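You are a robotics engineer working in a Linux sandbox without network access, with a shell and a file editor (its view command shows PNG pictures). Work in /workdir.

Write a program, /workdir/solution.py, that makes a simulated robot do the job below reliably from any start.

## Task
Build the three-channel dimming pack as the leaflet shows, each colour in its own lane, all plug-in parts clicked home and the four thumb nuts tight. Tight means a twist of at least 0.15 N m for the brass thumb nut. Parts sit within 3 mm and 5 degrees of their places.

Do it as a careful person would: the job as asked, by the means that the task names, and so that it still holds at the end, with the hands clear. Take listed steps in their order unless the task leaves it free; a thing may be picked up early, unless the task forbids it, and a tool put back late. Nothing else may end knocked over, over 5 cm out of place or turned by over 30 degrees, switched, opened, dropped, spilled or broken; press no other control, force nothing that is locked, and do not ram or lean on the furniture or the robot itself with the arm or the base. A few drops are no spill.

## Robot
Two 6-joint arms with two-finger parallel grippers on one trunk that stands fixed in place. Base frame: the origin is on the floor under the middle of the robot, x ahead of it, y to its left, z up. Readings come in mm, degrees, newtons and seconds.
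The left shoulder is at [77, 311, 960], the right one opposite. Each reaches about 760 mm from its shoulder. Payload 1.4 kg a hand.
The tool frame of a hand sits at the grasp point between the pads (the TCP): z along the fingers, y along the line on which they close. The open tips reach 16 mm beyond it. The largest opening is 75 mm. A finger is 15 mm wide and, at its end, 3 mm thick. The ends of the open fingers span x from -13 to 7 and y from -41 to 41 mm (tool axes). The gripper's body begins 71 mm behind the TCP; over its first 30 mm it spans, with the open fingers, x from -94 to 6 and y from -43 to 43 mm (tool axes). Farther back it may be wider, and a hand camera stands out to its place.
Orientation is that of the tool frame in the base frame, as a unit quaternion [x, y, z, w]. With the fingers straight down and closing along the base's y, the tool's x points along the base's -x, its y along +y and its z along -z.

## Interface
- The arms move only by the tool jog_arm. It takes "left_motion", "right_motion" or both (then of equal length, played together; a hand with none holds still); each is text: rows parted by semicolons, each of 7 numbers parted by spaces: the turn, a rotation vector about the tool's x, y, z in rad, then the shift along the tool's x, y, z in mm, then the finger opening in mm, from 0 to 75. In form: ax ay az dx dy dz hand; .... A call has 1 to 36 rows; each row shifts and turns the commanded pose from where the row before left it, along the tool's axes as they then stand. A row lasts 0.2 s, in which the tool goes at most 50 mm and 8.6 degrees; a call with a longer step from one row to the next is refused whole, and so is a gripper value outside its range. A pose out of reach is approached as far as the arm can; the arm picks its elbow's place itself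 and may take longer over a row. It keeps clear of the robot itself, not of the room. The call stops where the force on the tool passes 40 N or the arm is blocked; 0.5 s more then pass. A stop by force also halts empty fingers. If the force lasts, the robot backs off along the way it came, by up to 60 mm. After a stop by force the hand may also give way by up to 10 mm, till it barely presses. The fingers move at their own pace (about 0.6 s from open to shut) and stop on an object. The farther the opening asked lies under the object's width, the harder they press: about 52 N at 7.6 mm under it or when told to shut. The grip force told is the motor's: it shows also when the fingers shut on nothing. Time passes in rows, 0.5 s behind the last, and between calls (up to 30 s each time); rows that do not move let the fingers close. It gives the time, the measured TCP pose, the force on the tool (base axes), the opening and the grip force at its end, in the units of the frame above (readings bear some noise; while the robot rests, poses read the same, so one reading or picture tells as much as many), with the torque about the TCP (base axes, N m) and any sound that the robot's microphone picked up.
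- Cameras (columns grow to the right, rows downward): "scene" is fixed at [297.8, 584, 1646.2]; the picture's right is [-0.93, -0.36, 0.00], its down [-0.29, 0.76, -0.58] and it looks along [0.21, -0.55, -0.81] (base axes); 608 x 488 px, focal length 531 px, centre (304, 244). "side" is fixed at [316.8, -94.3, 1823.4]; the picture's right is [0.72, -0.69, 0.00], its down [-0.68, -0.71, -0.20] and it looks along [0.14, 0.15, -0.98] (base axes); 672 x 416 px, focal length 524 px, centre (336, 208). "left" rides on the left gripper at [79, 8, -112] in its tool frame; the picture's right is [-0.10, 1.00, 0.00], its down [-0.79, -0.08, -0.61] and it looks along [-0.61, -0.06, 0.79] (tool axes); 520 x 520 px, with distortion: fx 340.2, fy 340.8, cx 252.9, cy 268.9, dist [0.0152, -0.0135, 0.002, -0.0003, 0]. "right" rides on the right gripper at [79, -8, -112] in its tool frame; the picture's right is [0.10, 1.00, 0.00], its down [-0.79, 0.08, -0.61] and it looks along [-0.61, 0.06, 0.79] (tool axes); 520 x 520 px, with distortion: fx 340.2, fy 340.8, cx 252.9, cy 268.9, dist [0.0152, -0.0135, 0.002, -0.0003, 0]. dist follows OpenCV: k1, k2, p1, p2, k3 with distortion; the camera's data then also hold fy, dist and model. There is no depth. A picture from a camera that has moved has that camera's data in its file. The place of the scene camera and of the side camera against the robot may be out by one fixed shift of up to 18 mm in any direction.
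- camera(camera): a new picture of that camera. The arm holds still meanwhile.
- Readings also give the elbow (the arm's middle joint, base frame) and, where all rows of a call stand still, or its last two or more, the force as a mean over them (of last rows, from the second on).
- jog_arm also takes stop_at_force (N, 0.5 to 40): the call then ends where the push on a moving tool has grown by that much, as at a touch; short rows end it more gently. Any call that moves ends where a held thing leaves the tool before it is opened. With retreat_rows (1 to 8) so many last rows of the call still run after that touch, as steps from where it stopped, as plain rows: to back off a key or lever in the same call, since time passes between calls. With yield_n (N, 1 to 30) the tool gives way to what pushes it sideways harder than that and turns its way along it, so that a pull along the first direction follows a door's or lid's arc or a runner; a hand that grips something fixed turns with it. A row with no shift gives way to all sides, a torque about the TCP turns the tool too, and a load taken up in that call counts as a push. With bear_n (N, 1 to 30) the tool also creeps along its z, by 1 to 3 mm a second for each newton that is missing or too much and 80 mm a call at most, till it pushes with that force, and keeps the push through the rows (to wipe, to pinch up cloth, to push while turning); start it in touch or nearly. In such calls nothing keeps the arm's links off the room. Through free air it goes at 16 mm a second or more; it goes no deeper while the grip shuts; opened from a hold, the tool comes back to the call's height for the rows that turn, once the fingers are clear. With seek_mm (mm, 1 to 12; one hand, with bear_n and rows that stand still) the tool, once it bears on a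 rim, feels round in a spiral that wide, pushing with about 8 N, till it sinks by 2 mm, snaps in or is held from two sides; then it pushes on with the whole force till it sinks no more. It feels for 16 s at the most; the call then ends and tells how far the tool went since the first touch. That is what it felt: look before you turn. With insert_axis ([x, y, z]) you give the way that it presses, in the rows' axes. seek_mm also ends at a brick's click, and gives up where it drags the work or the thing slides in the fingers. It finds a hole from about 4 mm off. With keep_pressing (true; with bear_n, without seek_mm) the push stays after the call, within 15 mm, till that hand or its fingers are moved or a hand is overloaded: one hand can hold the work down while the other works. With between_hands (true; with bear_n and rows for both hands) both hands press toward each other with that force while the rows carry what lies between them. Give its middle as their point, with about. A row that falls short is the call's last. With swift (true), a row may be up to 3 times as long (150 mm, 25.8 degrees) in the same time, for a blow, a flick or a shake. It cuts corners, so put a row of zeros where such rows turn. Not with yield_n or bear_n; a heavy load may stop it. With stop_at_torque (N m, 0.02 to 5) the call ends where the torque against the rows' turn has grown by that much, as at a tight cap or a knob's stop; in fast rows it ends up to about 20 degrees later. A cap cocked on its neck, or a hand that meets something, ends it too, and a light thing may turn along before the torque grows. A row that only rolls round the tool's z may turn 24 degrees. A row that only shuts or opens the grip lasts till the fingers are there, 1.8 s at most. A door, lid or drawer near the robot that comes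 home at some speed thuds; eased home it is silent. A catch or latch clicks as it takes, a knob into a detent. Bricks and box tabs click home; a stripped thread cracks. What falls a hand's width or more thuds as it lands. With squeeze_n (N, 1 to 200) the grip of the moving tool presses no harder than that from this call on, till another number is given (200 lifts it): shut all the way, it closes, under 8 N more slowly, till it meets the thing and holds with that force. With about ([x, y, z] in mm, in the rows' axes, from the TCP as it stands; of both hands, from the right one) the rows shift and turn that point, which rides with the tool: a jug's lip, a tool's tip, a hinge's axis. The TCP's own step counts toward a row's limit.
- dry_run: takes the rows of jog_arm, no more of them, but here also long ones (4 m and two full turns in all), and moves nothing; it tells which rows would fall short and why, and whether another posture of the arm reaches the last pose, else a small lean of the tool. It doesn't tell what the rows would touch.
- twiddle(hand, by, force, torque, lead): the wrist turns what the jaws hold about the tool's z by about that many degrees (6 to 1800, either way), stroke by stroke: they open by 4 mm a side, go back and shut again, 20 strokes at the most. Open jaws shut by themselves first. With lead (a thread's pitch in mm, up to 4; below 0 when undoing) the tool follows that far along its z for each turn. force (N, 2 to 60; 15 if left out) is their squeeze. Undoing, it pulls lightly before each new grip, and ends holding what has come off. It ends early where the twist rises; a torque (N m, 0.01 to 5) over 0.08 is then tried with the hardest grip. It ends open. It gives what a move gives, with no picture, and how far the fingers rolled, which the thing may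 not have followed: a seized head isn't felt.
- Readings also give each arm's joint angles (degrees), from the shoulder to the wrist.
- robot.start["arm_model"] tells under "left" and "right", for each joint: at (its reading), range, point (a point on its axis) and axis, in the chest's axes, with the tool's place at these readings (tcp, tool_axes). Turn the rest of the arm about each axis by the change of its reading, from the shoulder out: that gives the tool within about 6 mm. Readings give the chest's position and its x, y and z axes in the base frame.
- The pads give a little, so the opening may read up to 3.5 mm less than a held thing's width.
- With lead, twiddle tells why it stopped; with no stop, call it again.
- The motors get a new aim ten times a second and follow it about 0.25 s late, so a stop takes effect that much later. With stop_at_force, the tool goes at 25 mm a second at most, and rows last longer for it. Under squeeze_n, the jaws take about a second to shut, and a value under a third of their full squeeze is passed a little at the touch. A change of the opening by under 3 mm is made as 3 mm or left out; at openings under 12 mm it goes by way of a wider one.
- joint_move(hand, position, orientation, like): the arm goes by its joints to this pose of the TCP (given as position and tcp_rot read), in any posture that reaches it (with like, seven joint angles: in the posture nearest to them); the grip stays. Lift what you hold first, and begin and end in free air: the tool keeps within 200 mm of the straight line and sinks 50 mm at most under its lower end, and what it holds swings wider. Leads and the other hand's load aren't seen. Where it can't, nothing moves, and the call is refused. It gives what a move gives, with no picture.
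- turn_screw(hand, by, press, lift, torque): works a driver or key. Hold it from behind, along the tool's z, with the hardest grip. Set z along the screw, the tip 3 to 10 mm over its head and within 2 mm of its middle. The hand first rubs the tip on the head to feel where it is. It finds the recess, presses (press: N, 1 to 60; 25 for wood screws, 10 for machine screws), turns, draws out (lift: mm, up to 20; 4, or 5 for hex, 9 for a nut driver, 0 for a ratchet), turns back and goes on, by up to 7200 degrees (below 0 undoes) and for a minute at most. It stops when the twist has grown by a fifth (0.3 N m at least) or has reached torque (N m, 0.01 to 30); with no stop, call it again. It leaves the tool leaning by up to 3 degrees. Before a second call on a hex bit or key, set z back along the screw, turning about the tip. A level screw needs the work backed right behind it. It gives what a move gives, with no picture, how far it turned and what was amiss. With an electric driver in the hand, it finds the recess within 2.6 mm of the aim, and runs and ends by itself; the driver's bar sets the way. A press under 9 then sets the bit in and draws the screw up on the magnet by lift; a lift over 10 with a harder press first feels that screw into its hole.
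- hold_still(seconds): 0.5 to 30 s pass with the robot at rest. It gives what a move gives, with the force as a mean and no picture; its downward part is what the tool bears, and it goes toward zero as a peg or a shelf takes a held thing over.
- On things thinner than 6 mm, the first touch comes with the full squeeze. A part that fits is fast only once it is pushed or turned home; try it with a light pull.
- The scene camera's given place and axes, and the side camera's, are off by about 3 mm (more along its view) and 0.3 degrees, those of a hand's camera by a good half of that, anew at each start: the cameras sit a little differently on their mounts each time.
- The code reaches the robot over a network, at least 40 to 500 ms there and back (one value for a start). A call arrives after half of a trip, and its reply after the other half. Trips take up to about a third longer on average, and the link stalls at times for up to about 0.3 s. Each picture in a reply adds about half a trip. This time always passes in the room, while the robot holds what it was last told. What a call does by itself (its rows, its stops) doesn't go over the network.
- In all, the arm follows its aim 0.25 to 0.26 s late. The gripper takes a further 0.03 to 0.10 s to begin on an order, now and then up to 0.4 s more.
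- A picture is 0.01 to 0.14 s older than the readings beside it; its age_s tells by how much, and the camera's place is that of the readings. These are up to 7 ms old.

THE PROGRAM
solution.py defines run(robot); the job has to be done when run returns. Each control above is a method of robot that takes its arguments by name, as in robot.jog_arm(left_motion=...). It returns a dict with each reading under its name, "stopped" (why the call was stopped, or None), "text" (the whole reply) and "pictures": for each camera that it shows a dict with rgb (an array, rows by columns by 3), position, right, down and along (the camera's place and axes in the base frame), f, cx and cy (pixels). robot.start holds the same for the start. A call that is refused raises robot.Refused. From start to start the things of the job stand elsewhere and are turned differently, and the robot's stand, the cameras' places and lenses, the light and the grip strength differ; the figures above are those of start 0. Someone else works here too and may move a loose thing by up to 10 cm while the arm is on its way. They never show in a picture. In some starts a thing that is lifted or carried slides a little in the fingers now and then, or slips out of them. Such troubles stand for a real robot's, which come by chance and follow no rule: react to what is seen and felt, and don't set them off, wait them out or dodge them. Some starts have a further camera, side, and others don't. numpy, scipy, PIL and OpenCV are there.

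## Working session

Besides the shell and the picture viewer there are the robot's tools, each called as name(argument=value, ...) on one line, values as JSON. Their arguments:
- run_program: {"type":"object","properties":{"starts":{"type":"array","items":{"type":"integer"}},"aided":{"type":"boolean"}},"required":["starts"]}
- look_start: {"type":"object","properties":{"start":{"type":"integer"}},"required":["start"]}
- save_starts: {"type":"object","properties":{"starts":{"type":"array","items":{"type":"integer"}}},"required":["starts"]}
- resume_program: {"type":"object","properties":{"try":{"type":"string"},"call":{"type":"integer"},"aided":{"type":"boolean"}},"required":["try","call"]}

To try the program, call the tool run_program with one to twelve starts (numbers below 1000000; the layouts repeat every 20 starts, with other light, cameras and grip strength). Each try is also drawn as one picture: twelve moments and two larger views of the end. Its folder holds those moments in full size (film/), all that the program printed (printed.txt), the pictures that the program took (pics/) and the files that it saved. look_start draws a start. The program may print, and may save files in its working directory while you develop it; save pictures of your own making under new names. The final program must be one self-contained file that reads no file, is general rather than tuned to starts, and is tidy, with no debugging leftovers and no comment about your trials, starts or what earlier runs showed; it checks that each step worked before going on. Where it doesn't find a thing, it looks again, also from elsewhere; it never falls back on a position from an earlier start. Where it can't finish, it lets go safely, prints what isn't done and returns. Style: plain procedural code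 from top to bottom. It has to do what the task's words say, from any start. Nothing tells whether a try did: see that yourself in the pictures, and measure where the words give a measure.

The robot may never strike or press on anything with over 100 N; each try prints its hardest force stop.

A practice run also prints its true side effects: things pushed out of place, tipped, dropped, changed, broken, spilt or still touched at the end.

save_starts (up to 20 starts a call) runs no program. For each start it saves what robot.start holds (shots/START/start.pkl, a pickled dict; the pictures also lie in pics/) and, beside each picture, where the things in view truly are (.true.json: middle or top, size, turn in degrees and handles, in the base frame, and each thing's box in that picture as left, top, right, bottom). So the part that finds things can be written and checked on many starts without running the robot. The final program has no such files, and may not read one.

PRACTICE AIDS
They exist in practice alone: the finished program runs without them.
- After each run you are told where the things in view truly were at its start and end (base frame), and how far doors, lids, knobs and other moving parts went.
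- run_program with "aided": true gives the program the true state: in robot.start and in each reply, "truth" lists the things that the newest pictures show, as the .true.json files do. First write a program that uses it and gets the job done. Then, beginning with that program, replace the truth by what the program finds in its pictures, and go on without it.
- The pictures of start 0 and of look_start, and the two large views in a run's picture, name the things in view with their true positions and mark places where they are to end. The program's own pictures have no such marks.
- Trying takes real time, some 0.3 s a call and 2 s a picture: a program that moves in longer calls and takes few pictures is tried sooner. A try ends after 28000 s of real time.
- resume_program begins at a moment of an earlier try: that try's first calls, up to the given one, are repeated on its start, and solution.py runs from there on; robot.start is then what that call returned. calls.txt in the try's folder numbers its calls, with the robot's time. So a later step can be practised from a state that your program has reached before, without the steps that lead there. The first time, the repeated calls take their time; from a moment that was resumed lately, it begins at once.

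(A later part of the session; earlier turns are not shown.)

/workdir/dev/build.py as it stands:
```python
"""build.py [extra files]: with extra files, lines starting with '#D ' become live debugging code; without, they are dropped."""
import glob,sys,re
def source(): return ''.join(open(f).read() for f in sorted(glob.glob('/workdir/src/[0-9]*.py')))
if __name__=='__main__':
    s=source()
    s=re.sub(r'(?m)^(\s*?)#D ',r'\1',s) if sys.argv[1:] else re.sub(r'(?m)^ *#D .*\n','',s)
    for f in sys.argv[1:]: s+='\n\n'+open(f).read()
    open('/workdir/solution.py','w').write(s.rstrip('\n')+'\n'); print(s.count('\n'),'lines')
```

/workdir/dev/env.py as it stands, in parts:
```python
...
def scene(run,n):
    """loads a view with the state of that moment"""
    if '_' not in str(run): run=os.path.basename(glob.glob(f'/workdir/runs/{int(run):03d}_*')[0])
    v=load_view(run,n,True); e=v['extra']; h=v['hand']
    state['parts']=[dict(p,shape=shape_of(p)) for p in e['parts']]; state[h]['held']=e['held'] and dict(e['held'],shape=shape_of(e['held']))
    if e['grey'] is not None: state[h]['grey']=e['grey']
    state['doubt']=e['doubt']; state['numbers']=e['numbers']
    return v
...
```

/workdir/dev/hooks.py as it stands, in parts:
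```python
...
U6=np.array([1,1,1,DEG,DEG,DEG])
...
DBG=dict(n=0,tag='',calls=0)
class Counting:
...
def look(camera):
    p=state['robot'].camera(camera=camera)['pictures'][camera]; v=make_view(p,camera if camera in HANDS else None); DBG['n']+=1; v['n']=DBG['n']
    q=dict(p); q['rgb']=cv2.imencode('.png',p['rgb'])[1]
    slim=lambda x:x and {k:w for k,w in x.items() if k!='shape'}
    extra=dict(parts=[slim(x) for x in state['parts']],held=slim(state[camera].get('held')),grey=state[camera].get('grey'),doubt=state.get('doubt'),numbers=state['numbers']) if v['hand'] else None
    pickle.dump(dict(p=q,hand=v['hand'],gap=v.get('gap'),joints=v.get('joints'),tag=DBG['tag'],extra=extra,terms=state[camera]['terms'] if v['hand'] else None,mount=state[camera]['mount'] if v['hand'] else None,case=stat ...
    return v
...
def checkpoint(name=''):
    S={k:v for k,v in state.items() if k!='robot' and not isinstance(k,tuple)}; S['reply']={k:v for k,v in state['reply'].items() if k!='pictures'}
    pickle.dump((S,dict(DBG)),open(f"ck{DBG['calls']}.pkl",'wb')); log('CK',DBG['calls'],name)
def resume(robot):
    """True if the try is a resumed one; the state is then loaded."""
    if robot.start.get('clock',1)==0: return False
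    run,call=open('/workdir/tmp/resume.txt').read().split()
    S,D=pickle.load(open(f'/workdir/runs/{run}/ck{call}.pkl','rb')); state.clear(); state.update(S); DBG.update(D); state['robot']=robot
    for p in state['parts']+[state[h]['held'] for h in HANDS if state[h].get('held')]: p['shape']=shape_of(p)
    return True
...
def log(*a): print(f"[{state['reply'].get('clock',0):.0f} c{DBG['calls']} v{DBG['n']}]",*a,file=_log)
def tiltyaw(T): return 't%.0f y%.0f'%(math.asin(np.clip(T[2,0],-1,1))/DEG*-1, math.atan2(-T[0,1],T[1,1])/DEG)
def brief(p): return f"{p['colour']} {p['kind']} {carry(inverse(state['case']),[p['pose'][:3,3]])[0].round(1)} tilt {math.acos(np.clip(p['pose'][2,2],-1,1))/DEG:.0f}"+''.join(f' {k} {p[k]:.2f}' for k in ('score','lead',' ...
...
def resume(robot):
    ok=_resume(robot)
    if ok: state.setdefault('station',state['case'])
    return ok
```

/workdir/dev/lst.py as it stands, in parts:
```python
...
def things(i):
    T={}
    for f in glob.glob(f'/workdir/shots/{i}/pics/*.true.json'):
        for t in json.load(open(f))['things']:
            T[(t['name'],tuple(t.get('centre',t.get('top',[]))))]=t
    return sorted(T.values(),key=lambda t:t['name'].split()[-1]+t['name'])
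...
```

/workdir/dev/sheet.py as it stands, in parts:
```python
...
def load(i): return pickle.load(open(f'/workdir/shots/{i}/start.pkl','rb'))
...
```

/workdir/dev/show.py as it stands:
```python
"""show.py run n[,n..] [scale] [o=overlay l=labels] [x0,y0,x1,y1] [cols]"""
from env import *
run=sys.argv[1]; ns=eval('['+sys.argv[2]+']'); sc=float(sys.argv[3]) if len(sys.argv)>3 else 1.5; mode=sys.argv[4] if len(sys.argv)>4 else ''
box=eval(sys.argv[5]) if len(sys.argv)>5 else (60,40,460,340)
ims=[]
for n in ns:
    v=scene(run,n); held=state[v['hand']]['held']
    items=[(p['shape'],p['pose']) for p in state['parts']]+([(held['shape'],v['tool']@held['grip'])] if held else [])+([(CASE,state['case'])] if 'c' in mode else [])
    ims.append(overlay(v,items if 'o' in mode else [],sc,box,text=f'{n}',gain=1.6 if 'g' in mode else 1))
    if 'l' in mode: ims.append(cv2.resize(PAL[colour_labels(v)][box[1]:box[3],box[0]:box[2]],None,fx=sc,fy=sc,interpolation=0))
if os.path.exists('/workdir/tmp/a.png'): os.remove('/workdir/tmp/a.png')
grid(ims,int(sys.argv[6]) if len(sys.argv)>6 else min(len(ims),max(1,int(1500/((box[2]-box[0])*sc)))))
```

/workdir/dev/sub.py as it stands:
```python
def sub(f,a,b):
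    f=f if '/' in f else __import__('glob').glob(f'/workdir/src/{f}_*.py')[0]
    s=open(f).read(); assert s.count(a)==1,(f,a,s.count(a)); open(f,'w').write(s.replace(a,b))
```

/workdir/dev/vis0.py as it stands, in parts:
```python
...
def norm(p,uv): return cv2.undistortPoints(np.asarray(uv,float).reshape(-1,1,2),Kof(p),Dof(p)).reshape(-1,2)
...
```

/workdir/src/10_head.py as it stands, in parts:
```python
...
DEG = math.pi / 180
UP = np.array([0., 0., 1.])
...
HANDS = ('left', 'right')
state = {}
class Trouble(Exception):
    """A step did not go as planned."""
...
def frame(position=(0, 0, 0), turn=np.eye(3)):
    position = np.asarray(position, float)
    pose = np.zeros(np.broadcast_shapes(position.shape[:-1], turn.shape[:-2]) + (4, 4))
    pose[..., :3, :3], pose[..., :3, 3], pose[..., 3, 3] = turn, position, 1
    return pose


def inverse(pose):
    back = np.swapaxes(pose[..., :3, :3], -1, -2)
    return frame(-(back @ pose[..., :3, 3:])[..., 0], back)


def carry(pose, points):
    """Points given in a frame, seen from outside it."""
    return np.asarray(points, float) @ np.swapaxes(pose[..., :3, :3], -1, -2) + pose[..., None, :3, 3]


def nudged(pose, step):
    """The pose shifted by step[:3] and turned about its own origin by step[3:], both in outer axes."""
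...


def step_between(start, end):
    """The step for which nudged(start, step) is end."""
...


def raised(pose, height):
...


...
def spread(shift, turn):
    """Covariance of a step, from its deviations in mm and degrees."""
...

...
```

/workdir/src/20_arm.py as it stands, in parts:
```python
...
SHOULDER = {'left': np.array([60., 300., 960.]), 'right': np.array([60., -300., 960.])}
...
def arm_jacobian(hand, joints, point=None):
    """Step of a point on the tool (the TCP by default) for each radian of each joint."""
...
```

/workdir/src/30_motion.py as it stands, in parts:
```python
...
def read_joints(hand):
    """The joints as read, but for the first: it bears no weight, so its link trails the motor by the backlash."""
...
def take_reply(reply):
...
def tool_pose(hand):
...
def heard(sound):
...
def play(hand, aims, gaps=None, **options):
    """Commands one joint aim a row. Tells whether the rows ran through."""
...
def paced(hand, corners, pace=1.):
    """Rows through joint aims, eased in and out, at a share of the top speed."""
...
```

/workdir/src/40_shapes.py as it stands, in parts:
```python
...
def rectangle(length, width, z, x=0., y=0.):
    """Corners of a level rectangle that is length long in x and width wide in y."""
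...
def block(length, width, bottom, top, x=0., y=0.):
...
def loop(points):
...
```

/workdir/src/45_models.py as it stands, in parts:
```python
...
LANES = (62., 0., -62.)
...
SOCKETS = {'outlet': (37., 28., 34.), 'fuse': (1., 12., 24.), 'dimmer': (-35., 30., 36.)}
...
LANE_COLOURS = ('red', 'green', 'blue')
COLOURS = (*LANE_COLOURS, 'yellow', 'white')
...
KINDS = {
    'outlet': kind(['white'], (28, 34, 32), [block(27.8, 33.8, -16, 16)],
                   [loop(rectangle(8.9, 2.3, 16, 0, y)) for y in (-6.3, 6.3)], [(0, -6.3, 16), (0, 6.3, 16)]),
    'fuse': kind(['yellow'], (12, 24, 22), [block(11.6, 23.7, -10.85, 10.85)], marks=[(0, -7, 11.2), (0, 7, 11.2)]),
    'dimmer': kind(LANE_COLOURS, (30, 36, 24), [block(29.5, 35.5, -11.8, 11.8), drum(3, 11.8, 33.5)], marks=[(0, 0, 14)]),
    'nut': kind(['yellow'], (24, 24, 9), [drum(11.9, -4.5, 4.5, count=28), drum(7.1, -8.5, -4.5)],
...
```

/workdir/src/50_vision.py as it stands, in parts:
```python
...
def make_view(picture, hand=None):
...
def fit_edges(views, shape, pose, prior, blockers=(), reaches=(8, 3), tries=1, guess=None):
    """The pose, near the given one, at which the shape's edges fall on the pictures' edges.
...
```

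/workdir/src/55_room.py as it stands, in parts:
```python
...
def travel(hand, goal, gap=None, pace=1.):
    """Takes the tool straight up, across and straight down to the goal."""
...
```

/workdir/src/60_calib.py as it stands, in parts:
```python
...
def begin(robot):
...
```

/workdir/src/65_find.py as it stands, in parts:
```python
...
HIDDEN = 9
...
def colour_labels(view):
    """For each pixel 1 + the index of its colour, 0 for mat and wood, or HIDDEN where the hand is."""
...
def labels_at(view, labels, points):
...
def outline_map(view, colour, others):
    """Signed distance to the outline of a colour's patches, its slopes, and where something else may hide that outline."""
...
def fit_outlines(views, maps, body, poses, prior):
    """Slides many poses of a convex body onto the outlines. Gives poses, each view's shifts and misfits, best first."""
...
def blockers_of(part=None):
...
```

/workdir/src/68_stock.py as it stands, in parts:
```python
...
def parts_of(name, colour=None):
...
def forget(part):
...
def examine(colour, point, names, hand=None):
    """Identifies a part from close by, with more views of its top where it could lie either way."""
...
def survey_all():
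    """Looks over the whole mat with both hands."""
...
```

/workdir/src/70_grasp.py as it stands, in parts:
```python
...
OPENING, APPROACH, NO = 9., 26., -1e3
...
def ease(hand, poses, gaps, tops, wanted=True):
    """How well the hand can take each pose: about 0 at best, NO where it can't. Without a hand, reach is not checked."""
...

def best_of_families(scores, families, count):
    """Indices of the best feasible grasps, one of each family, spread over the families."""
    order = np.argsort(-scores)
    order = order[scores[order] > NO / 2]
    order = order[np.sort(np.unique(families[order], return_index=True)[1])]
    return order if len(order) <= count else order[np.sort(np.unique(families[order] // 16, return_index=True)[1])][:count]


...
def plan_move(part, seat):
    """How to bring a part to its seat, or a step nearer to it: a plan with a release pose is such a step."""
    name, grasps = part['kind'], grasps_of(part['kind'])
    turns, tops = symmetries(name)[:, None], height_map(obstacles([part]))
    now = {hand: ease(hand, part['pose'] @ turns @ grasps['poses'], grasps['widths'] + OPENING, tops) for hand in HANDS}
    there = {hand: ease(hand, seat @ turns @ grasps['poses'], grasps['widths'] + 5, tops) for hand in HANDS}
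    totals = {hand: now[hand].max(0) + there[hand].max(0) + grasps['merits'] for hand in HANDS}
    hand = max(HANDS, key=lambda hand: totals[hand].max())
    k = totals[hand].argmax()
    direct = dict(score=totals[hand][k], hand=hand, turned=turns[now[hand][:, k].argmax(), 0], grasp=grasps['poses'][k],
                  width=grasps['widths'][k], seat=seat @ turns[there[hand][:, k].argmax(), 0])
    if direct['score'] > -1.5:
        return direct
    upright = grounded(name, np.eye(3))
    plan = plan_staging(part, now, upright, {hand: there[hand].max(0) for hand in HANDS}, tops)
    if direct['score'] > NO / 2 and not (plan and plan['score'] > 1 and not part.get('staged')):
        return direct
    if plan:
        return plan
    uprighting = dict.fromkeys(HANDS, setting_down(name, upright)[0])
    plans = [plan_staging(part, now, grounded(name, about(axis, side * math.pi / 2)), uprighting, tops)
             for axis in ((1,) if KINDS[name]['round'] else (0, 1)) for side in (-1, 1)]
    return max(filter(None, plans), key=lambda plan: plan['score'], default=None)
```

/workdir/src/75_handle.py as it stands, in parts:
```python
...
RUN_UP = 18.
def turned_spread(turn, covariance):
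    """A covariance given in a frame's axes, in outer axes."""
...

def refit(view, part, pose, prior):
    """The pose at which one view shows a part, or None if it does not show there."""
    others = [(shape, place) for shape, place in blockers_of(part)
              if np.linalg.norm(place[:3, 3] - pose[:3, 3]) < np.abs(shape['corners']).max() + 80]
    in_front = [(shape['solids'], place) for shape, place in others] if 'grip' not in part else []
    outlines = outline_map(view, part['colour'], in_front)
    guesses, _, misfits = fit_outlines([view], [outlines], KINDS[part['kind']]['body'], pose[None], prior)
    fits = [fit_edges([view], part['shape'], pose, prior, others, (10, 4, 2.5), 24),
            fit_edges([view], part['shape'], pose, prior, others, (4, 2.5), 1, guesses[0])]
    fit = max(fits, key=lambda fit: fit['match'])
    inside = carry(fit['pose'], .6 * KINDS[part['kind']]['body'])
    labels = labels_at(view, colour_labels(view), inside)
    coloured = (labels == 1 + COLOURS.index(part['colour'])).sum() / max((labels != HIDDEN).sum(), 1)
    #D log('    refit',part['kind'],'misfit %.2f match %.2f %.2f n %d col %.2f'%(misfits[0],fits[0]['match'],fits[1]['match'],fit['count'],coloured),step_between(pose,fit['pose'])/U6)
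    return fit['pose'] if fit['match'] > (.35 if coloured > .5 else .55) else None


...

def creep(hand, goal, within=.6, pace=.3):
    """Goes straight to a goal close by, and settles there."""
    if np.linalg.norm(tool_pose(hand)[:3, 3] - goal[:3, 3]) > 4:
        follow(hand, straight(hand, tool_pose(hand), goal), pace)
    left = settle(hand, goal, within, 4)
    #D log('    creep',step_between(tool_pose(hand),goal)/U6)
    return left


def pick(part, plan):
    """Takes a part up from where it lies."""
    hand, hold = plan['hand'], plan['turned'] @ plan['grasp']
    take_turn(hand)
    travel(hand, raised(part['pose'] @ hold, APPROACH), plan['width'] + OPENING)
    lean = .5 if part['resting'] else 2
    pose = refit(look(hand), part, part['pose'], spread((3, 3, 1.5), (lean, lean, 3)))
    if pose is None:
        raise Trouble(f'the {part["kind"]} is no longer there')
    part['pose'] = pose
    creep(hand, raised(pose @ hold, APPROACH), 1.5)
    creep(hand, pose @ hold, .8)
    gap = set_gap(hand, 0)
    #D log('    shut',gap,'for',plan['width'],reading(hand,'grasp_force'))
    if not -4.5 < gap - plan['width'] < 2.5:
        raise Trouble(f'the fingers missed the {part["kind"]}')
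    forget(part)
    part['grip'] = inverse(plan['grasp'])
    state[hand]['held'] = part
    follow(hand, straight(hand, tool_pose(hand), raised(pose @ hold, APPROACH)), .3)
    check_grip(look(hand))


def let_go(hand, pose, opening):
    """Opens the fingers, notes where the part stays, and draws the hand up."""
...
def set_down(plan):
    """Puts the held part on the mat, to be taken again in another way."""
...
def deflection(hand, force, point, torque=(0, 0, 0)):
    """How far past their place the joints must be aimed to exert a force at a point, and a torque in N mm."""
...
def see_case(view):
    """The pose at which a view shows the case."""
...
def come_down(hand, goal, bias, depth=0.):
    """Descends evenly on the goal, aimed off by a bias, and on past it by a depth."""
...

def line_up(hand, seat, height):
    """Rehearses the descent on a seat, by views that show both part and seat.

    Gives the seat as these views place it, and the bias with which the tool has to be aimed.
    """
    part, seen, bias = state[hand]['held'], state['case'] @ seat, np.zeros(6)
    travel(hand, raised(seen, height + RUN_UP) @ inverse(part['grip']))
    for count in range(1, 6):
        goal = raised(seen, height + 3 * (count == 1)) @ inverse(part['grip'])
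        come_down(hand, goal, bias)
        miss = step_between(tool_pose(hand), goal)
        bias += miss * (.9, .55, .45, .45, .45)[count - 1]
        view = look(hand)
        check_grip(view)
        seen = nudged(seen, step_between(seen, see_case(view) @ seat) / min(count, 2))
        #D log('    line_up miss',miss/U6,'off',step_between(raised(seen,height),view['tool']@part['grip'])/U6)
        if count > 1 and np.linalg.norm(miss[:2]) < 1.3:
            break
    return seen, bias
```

View /workdir/tmp/a.png

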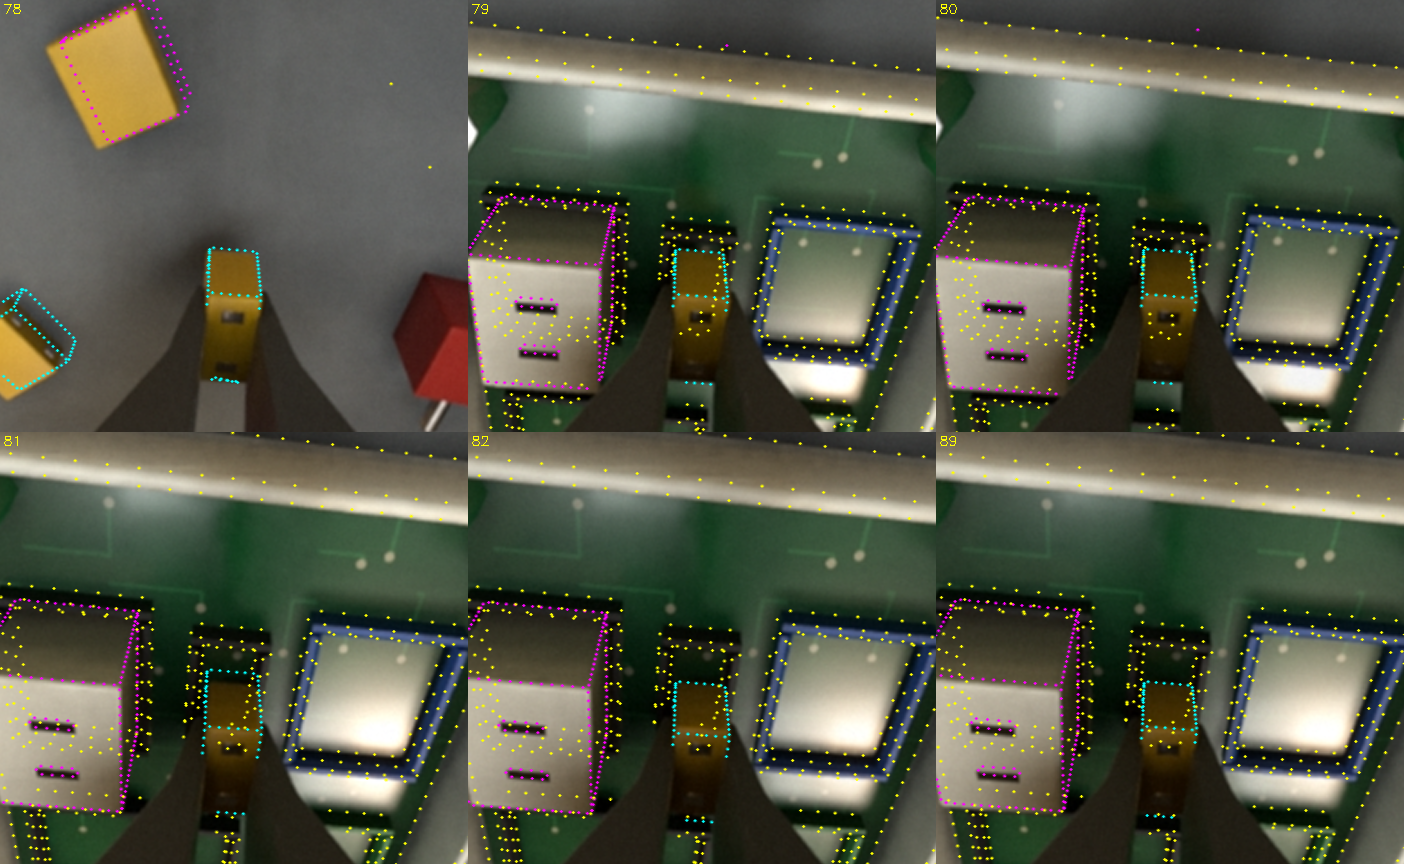

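```bash
cd /workdir; grep -n "" runs/027_start13/log.txt | sed -n '/c242 v93/,$p' | cut -c1-200 | grep -v line_up; cd dev; python3 show.py 27 94,95,99,100,101 1.3 oc "70,20,450,340" 3
```

```text
149:[365 c242 v93]     shut 35.2 for 36.0 53.6
150:[366 c244 v94]     refit dimmer misfit 0.32 match 0.86 0.85 n 119 col 1.00 [ 0.3   0.85  1.75  1.24 -0.46 -0.23]
151:[373 c247 v95]     refit dimmer misfit 0.46 match 0.81 0.79 n 89 col 0.38 [ 2.15 -0.37  0.13 -0.15  0.28 -0.02]
152:[373 c247 v95]     case match 0.85 n 156 [-1.07 -1.58  1.5   0.16  0.64 -0.23]
154:[376 c249 v96]     refit dimmer misfit 0.48 match 0.85 0.85 n 85 col 0.25 [ 0.47  0.01 -0.02  0.03 -0.04 -0.  ]
155:[376 c249 v96]     case match 0.86 n 160 [-4.25  1.2   1.84  0.25  0.7   0.44]
157:[378 c251 v97]     refit dimmer misfit 0.45 match 0.76 0.77 n 88 col 0.38 [-0.27  0.02 -0.03  0.09 -0.02 -0.01]
158:[378 c251 v97]     case match 0.87 n 160 [-0.13 -0.75  2.05  0.2   0.68  0.05]
160:[381 c253 v98]     refit dimmer misfit 0.46 match 0.81 0.81 n 67 col 0.25 [-1.97 -0.09 -0.17 -0.21  1.41  0.06]
161:[381 c253 v98]     case match 0.90 n 157 [-0.08  1.13  1.71  0.16  0.68 -0.2 ]
163:[383 c255 v99]     refit dimmer misfit 0.45 match 0.78 0.77 n 59 col 0.50 [-4.14  0.3  -0.55  0.02  1.96 -0.1 ]
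164:[383 c255 v99]     case match 0.86 n 157 [-0.16  0.84  1.71  0.14  0.7   0.02]
166:[383 c255 v99] CK 255 hover
167:[386 c257 v100]     case match 0.80 n 75 [ 2.38 -0.08  1.38 -0.22 -0.11 -1.53]
168:[386 c257 v100]     refit dimmer misfit 0.46 match 0.86 0.85 n 70 col 0.00 [ 2.8  -0.05  0.39  0.11 -6.51  0.  ]
169:[386 c257 v100] SEEN down [ 4.15 -2.84  5.14  0.26 -6.09  1.8 ] F [-1.4, 4.5, 2.0]
170:[389 c258 v100] rows 3 3 
171:[389 c259 v101]     case match 0.89 n 50 [-1.02 -0.06  0.76 -0.03  0.02  0.35]
172:[389 c259 v101]     case match 0.88 n 50 [-0.93 -0.3   0.73 -0.05  0.02  0.29]
```

View /workdir/tmp/a.png

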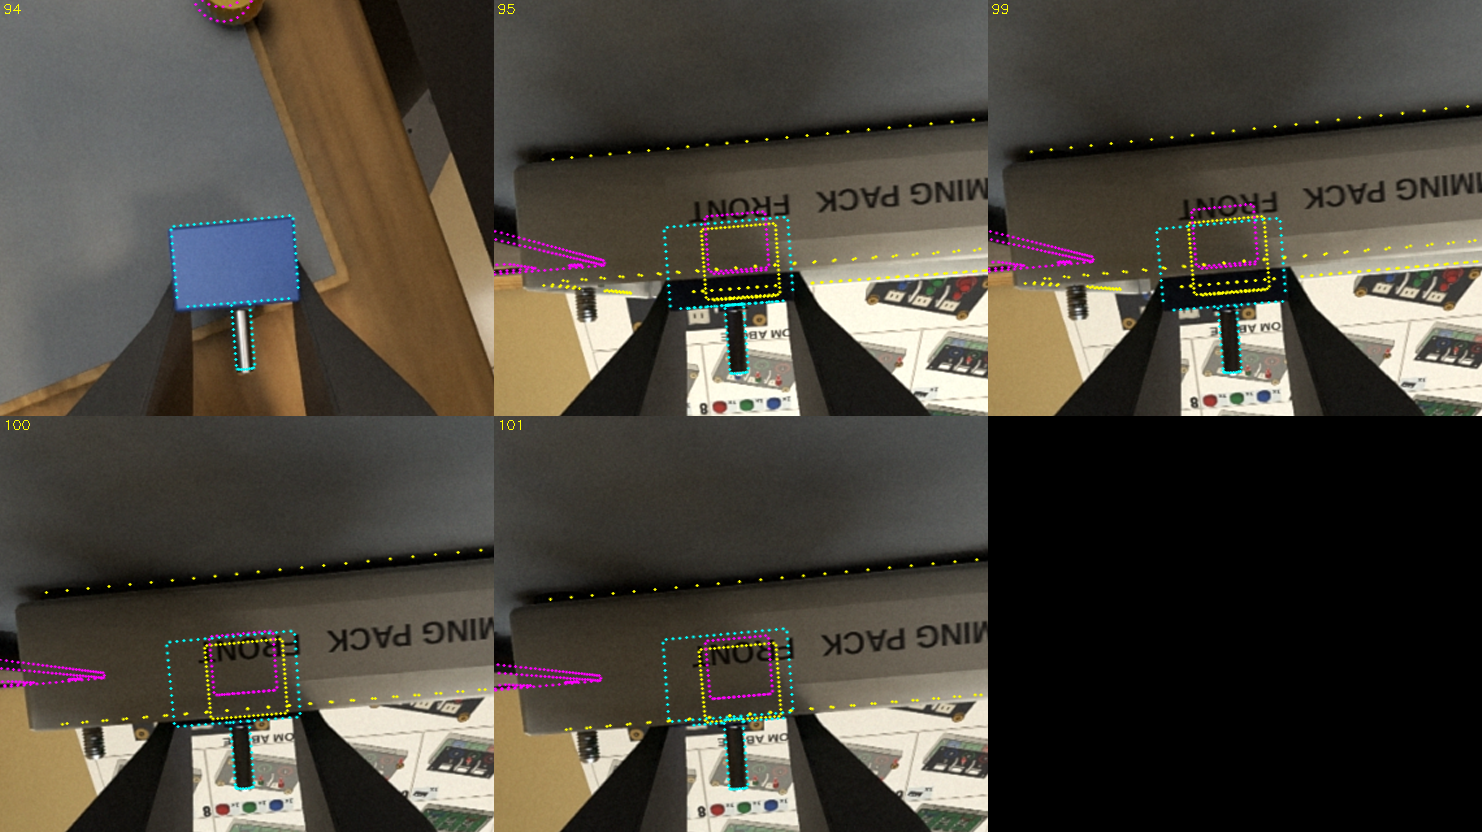

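```bash
cd /workdir/dev; cat lst.py | head -20; cat > t25.py <<'EOF'
from env import *
C={0:(600,9),1:(450,9),2:(550,-141),3:(550,-91),4:(500,-41),5:(450,-91),6:(500,-41),7:(450,-41),8:(500,-91),9:(450,-91),10:(550,-141),11:(550,9),12:(450,-91),13:(400,-141),14:(450,-91),15:(500,9),16:(550,9),17:(450,59),18:(500,-41),19:(400,9)}
for i in range(20):
    T=things(i); out=[]
    items=T.items() if isinstance(T,dict) else [(t['name'],t) for t in T]
    for n,t in items:
        m=np.array(t.get('middle') or t.get('top')); r=m[:2]-C[i]
        if abs(r[1])<145 and r[0]<0: out.append(f"{n.split()[1][:4]}{n.split()[-1][:3]}({r[0]:.0f},{r[1]:.0f})")
    print(i,C[i],' '.join(out))
EOF
python3 t25.py
```

```text
import json,glob
def things(i):
    T={}
    for f in glob.glob(f'/workdir/shots/{i}/pics/*.true.json'):
        for t in json.load(open(f))['things']:
            T[(t['name'],tuple(t.get('centre',t.get('top',[]))))]=t
    return sorted(T.values(),key=lambda t:t['name'].split()[-1]+t['name'])
if __name__=='__main__':
  for i in range(20):
    print('==',i, len(things(i)))
    print('; '.join(f"{t['name'].replace(' module','').replace('brass thumb ','').replace('white ','').replace('yellow ','').replace(' lamp','')} {' '.join(str(int(c)) for c in t['centre'])} y{int(t['yaw'])} t{t['tilt']}" for t in things(i)))Traceback (most recent call last):
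  File "/workdir/dev/t25.py", line 7, in <module>
    m=np.array(t.get('middle') or t.get('top')); r=m[:2]-C[i]
                                                   ~^^^^
IndexError: too many indices for array: array is 0-dimensional, but 1 were indexed
```

```bash
cd /workdir/dev; sed -i "s/t.get('middle') or t.get('top')/t['centre']/" t25.py; python3 t25.py; python3 - <<'EOF'
import json,glob
d=json.load(open(glob.glob('/workdir/shots/0/pics/*scene.true.json')[0])); print(d.keys()); print({k:v for k,v in d.items() if k!='things'}); print(d['things'][0])
EOF
```

```text
0 (600, 9) dimmmod(-123,58)
1 (450, 9) fusefus(-122,29) outlmod(-120,75)
2 (550, -141) fusefus(-126,71) dimmmod(-156,22)
3 (550, -91) dimmmod(-126,43) thumnut(-99,102) thumnut(-220,94)
4 (500, -41) dimmmod(-120,72) thumnut(-114,123)
5 (450, -91) dimmmod(-140,-10) thumnut(-190,127)
6 (500, -41) dimmmod(-128,56) thumnut(-137,144)
7 (450, -41) dimmmod(-134,85) outlmod(-139,24) thumnut(-217,106)
8 (500, -91) thumnut(-102,110) thumnut(-220,119)
9 (450, -91) dimmmod(-164,-8)
10 (550, -141) outlmod(-161,80) thumnut(-214,103)
11 (550, 9) dimmmod(-162,46) thumnut(-162,132)
12 (450, -91) dimmmod(-144,-142) outlmod(-125,84) thumnut(-171,54)
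13 (400, -141) dimmmod(-155,46) thumnut(-175,-6) thumnut(-123,126)
14 (450, -91) fusefus(-122,67) fusefus(-95,-136) dimmmod(-154,10) thumnut(-146,116) thumnut(-197,126)
15 (500, 9) dimmmod(-154,73) outlmod(-128,-3) thumnut(-112,138)
16 (550, 9) fusefus(-139,86) outlmod(-130,23) thumnut(-151,128)
17 (450, 59) dimmmod(-203,89)
18 (500, -41) fusefus(-171,58) dimmmod(-124,33) thumnut(-165,102)
19 (400, 9) fusefus(-159,9) fusefus(-146,73) thumnut(-178,121)
dict_keys(['time_s', 'things'])
{'time_s': 0.0}
{'name': 'black face plate', 'centre': [626.0, -253.0, 778.0], 'size': [232.0, 132.0, 31.0], 'yaw': -90.0, 'tilt': 0, 'foot_top_z': [762.0, 794.0], 'box': [254, 115, 343, 196]}
```

View /workdir/start0/pics/000_scene.png

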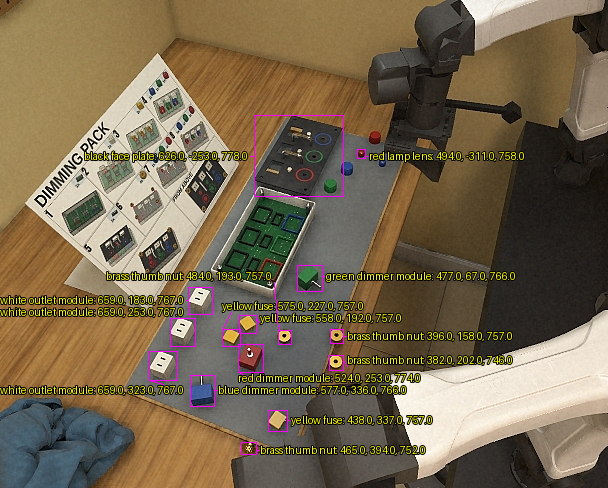

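```bash
cd /workdir; python3 - <<'EOF'
import sys; sys.path.insert(0,'dev')
from sub import sub
sub('30','''def take_reply(reply):
    state['reply'] = reply
''','''def take_reply(reply):
    state['reply'] = reply
    state['sounds'] += reply['text'].partition('heard:')[2]
''')
sub('30','''def heard(sound):
    return sound in state['reply']['text'].lower()


''','')
sub('60','''state.update(robot=robot, reply=robot.start, parts=[], numbers=''','''state.update(robot=robot, reply=robot.start, sounds='', parts=[], numbers=''')
sub('50','''    return make_view(state['robot'].camera(camera=camera)['pictures'][camera], camera if camera in HANDS else None)''',
'''    reply = state['robot'].camera(camera=camera)
    state['sounds'] += reply['text'].partition('heard:')[2]
    return make_view(reply['pictures'][camera], camera if camera in HANDS else None)''')
sub('45','''[block(11.6, 23.7, -10.85, 10.85)], marks=[(0, -7, 11.2), (0, 7, 11.2)]),''','''[block(11.6, 23.7, -10.85, 10.85)],
                 [loop(rectangle(5, 3, 11, 0, y)) for y in (-7, 7)], [(0, -7, 11.2), (0, 7, 11.2)]),''')
EOF
cd dev; python3 show.py 27 78,79,82 5 o "220,170,310,290" 3; grep -n "camera" /workdir/runs/027_start13/calls.txt | head -2; python3 - <<'EOF'
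import pickle
S,D=pickle.load(open('/workdir/runs/027_start13/ck134.pkl','rb')); print(S['reply'].keys()); print(S['reply']['text'])
EOF
```

```text
5:5 6.0 s camera
7:7 9.7 s camera
dict_keys(['stopped', 'text', 'clock', 'left_position', 'left_tcp_rot', 'left_wrist_force', 'left_torque', 'left_finger_gap', 'left_grasp_force', 'left_joint angles', 'left_elbow', 'right_position', 'right_tcp_rot', 'right_wrist_force', 'right_torque', 'right_finger_gap', 'right_grasp_force', 'right_joint angles', 'right_elbow', "right joints allow a turn about the tool's z of", 'chest position', 'chest axes'])
clock: 200.2
left_position: [267.1, 412.5, 1009.8]
left_tcp_rot: [-0.189, 0.982, -0.005, 0.006]
left_wrist_force: [1.2, -0.5, 0.0]
left_torque: [0.04, -0.02, 0.03]
left_finger_gap: 75.2
left_grasp_force: 0.0
left_joint angles: [-27.9, 1.5, 0.0, 96.2, 81.8, 89.3, -6.0]
left_elbow: [84.1, 313.0, 1224.1]
right_position: [436.6, -209.4, 813.7]
right_tcp_rot: [-0.672, 0.694, 0.188, 0.174]
right_wrist_force: [3.1, 1.0, -2.4]
right_torque: [-0.01, -0.09, -0.01]
right_finger_gap: 34.0
right_grasp_force: 0.1
right_joint angles: [7.0, 32.5, 0.0, 102.0, 42.3, 60.5, -80.4]
right_elbow: [221.0, -279.9, 1183.0]
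right joints allow a turn about the tool's z of: [210.0, -30.0]
chest position: [0.0, 0.1, 960.2]
chest axes: [[1.0, 0.0, 0.0], [0.0, 1.0, 0.0], [0.0, 0.0, 1.0]]
```

View /workdir/tmp/a.png

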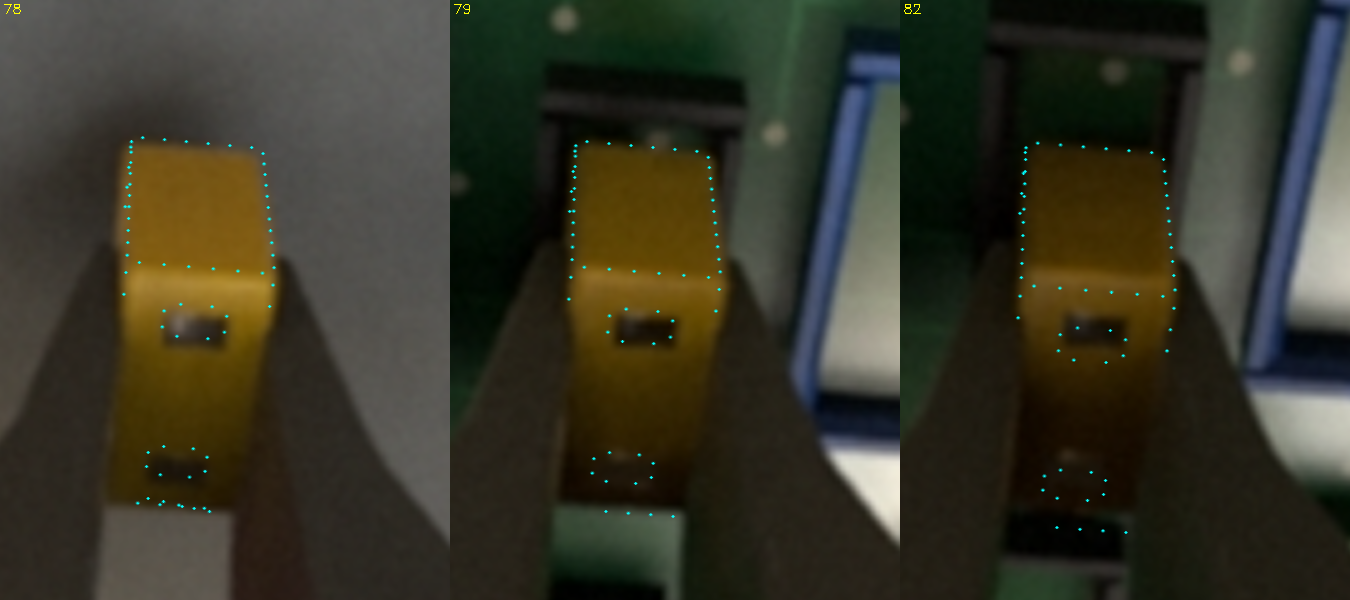

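```bash
cd /workdir; python3 - <<'EOF'
import sys; sys.path.insert(0,'dev')
from sub import sub
sub('45','rectangle(5, 3, 11, 0, y)','rectangle(4.2, 2.4, 11.1, 0, y)')
s=open('src/75_handle.py').read()
a=s.index('def refit'); b=s.index('def creep')
s=s[:a]+'''def refit(view, part, pose, *priors):
    """The pose at which one view shows a part, or None. Each further prior is looser, and has to fit clearly better."""
    others = [(shape, place) for shape, place in blockers_of(part)
              if np.linalg.norm(place[:3, 3] - pose[:3, 3]) < np.abs(shape['corners']).max() + 80]
    in_front = [(shape['solids'], place) for shape, place in others] if 'grip' not in part else []
    outlines, body, fits = [outline_map(view, part['colour'], in_front)], KINDS[part['kind']]['body'], []
    for rank, prior in enumerate(priors):
        guess = fit_outlines([view], outlines, body, pose[None], prior)[0][0]
        for fit in (fit_edges([view], part['shape'], pose, prior, others, (10, 4, 2.5), 24),
                    fit_edges([view], part['shape'], pose, prior, others, (4, 2.5), 1, guess)):
            misfit = fit_outlines([view], outlines, body, fit['pose'][None], spread(.01, .01))[2][0]
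            fits.append(dict(fit, score=fit['match'] - misfit - .12 * rank))
    fit = max(fits, key=lambda fit: fit['score'])
    labels = labels_at(view, colour_labels(view), carry(fit['pose'], .6 * body))
    coloured = (labels == 1 + COLOURS.index(part['colour'])).sum() / max((labels != HIDDEN).sum(), 1)
    #D log('    refit',part['kind'],np.array([f['score'] for f in fits]),'match %.2f n %d col %.2f'%(fit['match'],fit['count'],coloured),step_between(pose,fit['pose'])/U6)
    return fit['pose'] if fit['match'] > (.35 if coloured > .5 else .55) else None


def check_grip(view, doubt=.25):
    """Makes sure that the part is still held, and measures whether it has slid in the fingers."""
    part, turn = state[view['hand']]['held'], view['tool'][:3, :3]
    if abs(view['gap'] - part['gap']) > 3:
        raise Trouble(f'the {part["kind"]} has slipped')
    steady = turned_spread(turn, spread(doubt, (.1, 2 * doubt, .1)))
    slid = turned_spread(turn, spread((1.5, doubt, 1.5), (.1, 6, .1))) + spread((0, 0, 3), 0)
    pose = refit(view, part, view['tool'] @ part['grip'], steady, slid)
    if pose is not None:
        part['grip'] = inverse(view['tool']) @ pose


'''+s[b:]
s=s.replace('''    part['grip'] = inverse(plan['grasp'])
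    state[hand]['held'] = part
''','''    landed = carry(inverse(pose @ hold), [tool_pose(hand)[:3, 3]])[0]
    part.update(grip=frame(-landed * [1, 0, 1]) @ inverse(plan['grasp']), gap=gap)
    state[hand]['held'] = part
''').replace('''raised(pose @ hold, APPROACH)), .3)
    check_grip(look(hand))''','''raised(pose @ hold, APPROACH)), .3)
    check_grip(look(hand), .9)''')
a=s.index('def line_up')
s=s[:a]+'''def sight_seat(hand, seat):
    """Where one view shows a seat, and the step from there to the held part."""
    view = look(hand)
    check_grip(view)
    seen = see_case(view) @ seat
    return seen, step_between(seen, view['tool'] @ state[hand]['held']['grip'])


def line_up(hand, seat, height):
    """Rehearses the descent on a seat, by views that show both part and seat.

    Gives the seat as these views place it, and the bias with which the tool has to be aimed.
    """
    part, seen, bias = state[hand]['held'], state['case'] @ seat, np.zeros(6)
    travel(hand, raised(seen, height + RUN_UP) @ inverse(part['grip']))
    for count in range(1, 6):
        goal = raised(seen, height + 3 * (count == 1)) @ inverse(part['grip'])
        come_down(hand, goal, bias)
        miss = step_between(tool_pose(hand), goal)
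        bias += miss * (.9, .55, .45, .45, .45)[count - 1]
        now, off = sight_seat(hand, seat)
        seen = nudged(seen, step_between(seen, now) / min(count, 2))
        #D log('    line_up miss',miss/U6,'off',off/U6)
        if count > 1 and np.linalg.norm(miss[:2]) < 1.3:
            break
    return seen, bias


'''
open('src/75_handle.py','w').write(s)
open('src/80_plug.py','w').write('''# ---------------------------------------------------------------------------------------------------- plugging in

def rock(hand, point, force):
    """Bears down lightly and twists to and fro, so that a part finds its way past the chamfers."""
    joints, start = read_joints(hand), state[hand]['aim']
    push = deflection(hand, -UP, point)
    twist = np.linalg.solve(arm_jacobian(hand, joints, point), np.r_[0, 0, 0, 0, 0, DEG])
    loads = [(.3, 0), (.6, 0), (1, 1.5), (1, 3), (1, 0), (1, -3), (1, -1.5), (1, 2), (1, -1), (1, 0), (.5, 0)]
    play(hand, [start + share * force * push + angle * twist for share, angle in loads])


def press(hand, point, force):
    """Pushes straight down at a point and eases off again. Tells whether something snapped home."""
    arm, push = state[hand], deflection(hand, -UP, point)
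    rest = read_joints(hand) + arm['droop']
    full, state['sounds'] = rest + force * push, ''
    play(hand, np.vstack([paced(hand, [arm['aim'], full], .6), full, paced(hand, [full, rest + 2 * push], .8)]))
    #D log('    press',force,'J2 %.1f'%(force*push[1]/DEG),state['sounds'])
    return 'snap' in state['sounds'] or 'click' in state['sounds']


def press_home(hand, point):
    """Presses harder and harder, as far as the arm can."""
    most = min(38., 11.3 * DEG / abs(deflection(hand, -UP, point)[1]))
    #D return any(press(hand, point, force) for force in [*np.arange(8,most,3),most])
    return any(press(hand, point, force) for force in (.6 * most, .8 * most, most))


def relax(hand):
    """Takes the load off the arm, so that it stays where it is when the fingers open."""
    play(hand, paced(hand, [state[hand]['aim'], read_joints(hand) + state[hand]['droop']], .4))


def plug_in(plan, mouth):
    """Lowers the held part into its seat, whose mouth lies so far above it, and presses it home."""
    hand, seat = plan['hand'], inverse(state['case']) @ plan['seat']
    part = state[hand]['held']
    seen, bias = line_up(hand, seat, mouth + 3.5)
    for attempt in range(8):
        come_down(hand, raised(seen, mouth + 3.5) @ inverse(part['grip']), bias, 9.)
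        rock(hand, seen[:3, 3], 5.)
        now, off = sight_seat(hand, seat)
        #D log('  LANDED',part['kind'],off/U6)
        if off[2] < mouth - .5 or attempt % 2 and np.linalg.norm(off[:2]) < 2:
            if press_home(hand, now[:3, 3]):
                #D log('  HOME',part['kind'],sight_seat(hand, seat)[1]/U6)
                relax(hand)
                part['fitted'] = True
                return let_go(hand, state['case'] @ seat, 7)
            if off[2] < mouth - 1.5:
                break
        seen = now
        bias[:2] -= .6 * np.clip(off[:2], -3, 3)
    raise Trouble(f'the {part["kind"]} did not go home')


''')
sub('70','''    there = {hand: ease(hand, seat @ turns @ grasps['poses'], grasps['widths'] + 5, tops) for hand in HANDS}
''','''    there = {hand: ease_at_seat(hand, seat @ turns @ grasps['poses'], grasps['widths'] + 5, tops) for hand in HANDS}
''')
sub('70','''def best_of_families''','''def ease_at_seat(hand, poses, gaps, tops):
    """The same where a part is fitted: there the camera should look from above, and the arm should be short."""
    tilt = np.arcsin(-poses[..., 2, 0].clip(-1, 1)) / DEG
    reach = np.linalg.norm(poses[..., :2, 3] - SHOULDER[hand][:2], axis=-1)
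    return ease(hand, poses, gaps, tops) - np.maximum((tilt - 12) / 20, 0) ** 2 - np.maximum((reach - 400) / 160, 0) ** 2


def best_of_families''')
sub('70','''    if direct['score'] > -1.5:
        return direct
''','''    ideal = max((there[hand] + grasps['merits']).max() for hand in HANDS)
    if direct['score'] > -1.5 and there[hand][:, k].max() + grasps['merits'][k] > ideal - .9:
        return direct
''')
sub('dev/hooks.py','''    p=state['robot'].camera(camera=camera)['pictures'][camera]; v=''','''    r=state['robot'].camera(camera=camera); state['sounds']+=r['text'].partition('heard:')[2]; p=r['pictures'][camera]; v=''')
sub('dev/hooks.py','''    if ok: state.setdefault('station',state['case'])''','''    if ok: state.setdefault('station',state['case']); state.setdefault('sounds','')''')
EOF
cat > dev/x3.py <<'EOF'
def seat_of(name,y): return state['case']@frame([SOCKETS[name][0],y,KINDS[name]['size'][2]/2])
def run(robot):
    robot=Counting(robot)
    if not resume(robot):
        DBG['tag']='cal'; begin(robot); checkpoint('calibrated'); log(state['numbers'][42:])
        DBG['tag']='survey'; survey_all()
        for p in state['parts']: log(brief(p))
        checkpoint('surveyed')
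    DBG['tag']='work'
    for name in ('outlet','fuse','dimmer'):
        for y,c in list(zip(LANES,LANE_COLOURS))[::-1]:
            seat=seat_of(name,y)
            if any(p.get('fitted') and np.linalg.norm(p['pose'][:3,3]-seat[:3,3])<5 for p in state['parts']): continue
            part=[p for p in parts_of(name,c if name=='dimmer' else None) if not p.get('fitted')][-1]
            for step in range(4):
                if not part.get('examined'):
                    forget(part); new=examine(part['colour'],part['pose'][:3,3],[name])
                    if new is None:
                        log('LOST',brief(part)); survey_all(); part=[p for p in parts_of(name,c if name=='dimmer' else None) if not p.get('fitted')][-1]; continue
                    part.update(new); state['parts'].append(part); log('examined',brief(part))
                plan=plan_move(part,seat); log('plan',plan['hand'],plan['width'],'%.1f'%plan['score'],tiltyaw(part['pose']@plan['turned']@plan['grasp']),'->',tiltyaw(plan.get('seat',plan.get('release'))@plan['grasp']),'seat' in plan)
                pick(part,plan)
                if 'seat' in plan: plug_in(plan,6.8); checkpoint('inserted'); break
                set_down(plan); checkpoint('staged')
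EOF
python3 dev/build.py dev/hooks.py dev/x3.py
```

```text
1586 lines
```

run_program(starts=[13,19])

```text
start 13: the program ran to its end; ended at 856 s after 559 calls; force stops 0; side effects: none; picture: runs/028_start13/film.png
truly, at the start (base frame, mm): black face plate middle [426.0, -403.0, 778.0], turned -90.0 degrees; white outlet module middle [459.0, 173.0, 767.0], turned -90.0 degrees; white outlet module middle [459.0, 103.0, 767.0], turned -90.0 degrees; white outlet module middle [459.0, 33.0, 767.0], turned -90.0 degrees; yellow fuse middle [355.0, 227.0, 757.0], turned 40.0 degrees; yellow fuse middle [383.0, 140.0, 757.0], turned -10.0 degrees; yellow fuse middle [411.0, 55.0, 757.0], turned 158.0 degrees; red dimmer module middle [317.0, 127.0, 766.0], turned -148.0 degrees; green dimmer module middle [245.0, -95.0, 766.0], turned 173.0 degrees; blue dimmer module middle [235.0, 223.0, 766.0], turned 164.0 degrees; brass thumb nut middle [225.0, -147.0, 757.0], turned 123.0 degrees; brass thumb nut middle [277.0, -15.0, 757.0], turned -13.0 degrees; brass thumb nut middle [216.0, 63.0, 757.0], turned 56.0 degrees; brass thumb nut middle [199.0, 114.0, 757.0], turned 140.0 degrees; red lamp lens middle [277.0, -414.0, 758.0], turned 116.0 degrees; green lamp lens middle [315.0, -377.0, 758.0], turned 141.0 degrees
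truly, at the end (base frame, mm): black face plate middle [426.0, -403.0, 778.0], turned -90.0 degrees; white outlet module middle [436.0, -79.0, 777.0], turned -90.0 degrees; white outlet module middle [436.0, -203.0, 777.0], turned -91.0 degrees; white outlet module middle [436.0, -141.0, 777.0], turned -90.0 degrees; yellow fuse middle [400.0, -203.0, 771.0], turned 90.0 degrees; yellow fuse middle [400.0, -141.0, 771.0], turned 90.0 degrees; yellow fuse middle [400.0, -79.0, 771.0], turned 90.0 degrees; red dimmer module middle [365.0, -79.0, 783.0], turned 90.0 degrees; green dimmer module middle [364.0, -141.0, 783.0], turned -90.0 degrees; blue dimmer module middle [364.0, -203.0, 783.0], turned -90.0 degrees; brass thumb nut middle [225.0, -147.0, 757.0], turned 123.0 degrees; brass thumb nut middle [277.0, -15.0, 757.0], turned -13.0 degrees; brass thumb nut middle [216.0, 63.0, 757.0], turned 56.0 degrees; brass thumb nut middle [199.0, 114.0, 757.0], turned 140.0 degrees; red lamp lens middle [277.0, -414.0, 758.0], turned 116.0 degrees; green lamp lens middle [315.0, -377.0, 758.0], turned 141.0 degrees

start 19: the program crashed; ended at 330 s after 224 calls; force stops 1, the hardest at 43 N; side effects: pack board is still touched; picture: runs/028_start19/film.png
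truly, at the start (base frame, mm): black face plate middle [426.0, -253.0, 778.0], turned -90.0 degrees; white outlet module middle [459.0, 323.0, 767.0], turned -90.0 degrees; white outlet module middle [459.0, 253.0, 767.0], turned -90.0 degrees; white outlet module middle [425.0, 181.0, 767.0], turned -23.0 degrees; yellow fuse middle [228.0, 398.0, 751.0], turned 36.0 degrees; yellow fuse middle [241.0, 18.0, 757.0], turned -77.0 degrees; yellow fuse middle [254.0, 82.0, 757.0], turned 118.0 degrees; red dimmer module middle [363.0, 159.0, 766.0], turned -95.0 degrees; green dimmer module middle [392.0, 250.0, 766.0], turned -180.0 degrees; blue dimmer module middle [355.0, 347.0, 766.0], turned 116.0 degrees; brass thumb nut middle [184.0, 331.0, 749.0], turned -65.0 degrees; brass thumb nut middle [222.0, 130.0, 757.0], turned -124.0 degrees; brass thumb nut middle [292.0, 232.0, 757.0], turned -161.0 degrees; brass thumb nut middle [204.0, 204.0, 757.0], turned -115.0 degrees; red lamp lens middle [247.0, -218.0, 758.0], turned -28.0 degrees; green lamp lens middle [316.0, -356.0, 758.0], turned 50.0 degrees
truly, at the end (base frame, mm): black face plate middle [426.0, -253.0, 778.0], turned -90.0 degrees; white outlet module middle [436.0, -53.0, 777.0], turned -90.0 degrees; white outlet module middle [436.0, 71.0, 777.0], turned -90.0 degrees; white outlet module middle [436.0, 9.0, 777.0], turned 90.0 degrees; yellow fuse middle [221.0, 398.0, 751.0], turned 36.0 degrees; yellow fuse middle [241.0, 18.0, 757.0], turned -77.0 degrees; yellow fuse middle [254.0, 82.0, 757.0], turned 118.0 degrees; red dimmer module middle [363.0, 159.0, 766.0], turned -95.0 degrees; green dimmer module middle [392.0, 250.0, 766.0], turned -180.0 degrees; blue dimmer module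 middle [355.0, 347.0, 766.0], turned 116.0 degrees; brass thumb nut middle [184.0, 331.0, 749.0], turned -65.0 degrees; brass thumb nut middle [222.0, 130.0, 757.0], turned -124.0 degrees; brass thumb nut middle [292.0, 232.0, 757.0], turned -161.0 degrees; brass thumb nut middle [204.0, 204.0, 757.0], turned -115.0 degrees; red lamp lens middle [247.0, -218.0, 758.0], turned -28.0 degrees; green lamp lens middle [316.0, -356.0, 758.0], turned 50.0 degrees
Traceback (most recent call last):
  File "solution.py", line 1584, in run
    pick(part,plan)
    ~~~~^^^^^^^^^^^
  File "solution.py", line 1361, in pick
    creep(hand, pose @ hold, .8)
    ~~~~~^^^^^^^^^^^^^^^^^^^^^^^
  File "solution.py", line 1345, in creep
    left = settle(hand, goal, within, 4)
  File "solution.py", line 676, in settle
    nudge(hand, np.r_[.9 * error[:3], .8 * askew * error[3:]])
    ~~~~~^^^^^^^^^^^^^^^^^^^^^^^^^^^^^^^^^^^^^^^^^^^^^^^^^^^^^
  File "solution.py", line 666, in nudge
    raise Trouble(f'the {hand} arm was stopped: {state["reply"]["stopped"]}')
<run_path>.Trouble: the left arm was stopped: stopped in row 2 (left hand): the force on the tool passed its limit at 43 N (the readings are from after the stop); the commanded pose is now the measured one
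```

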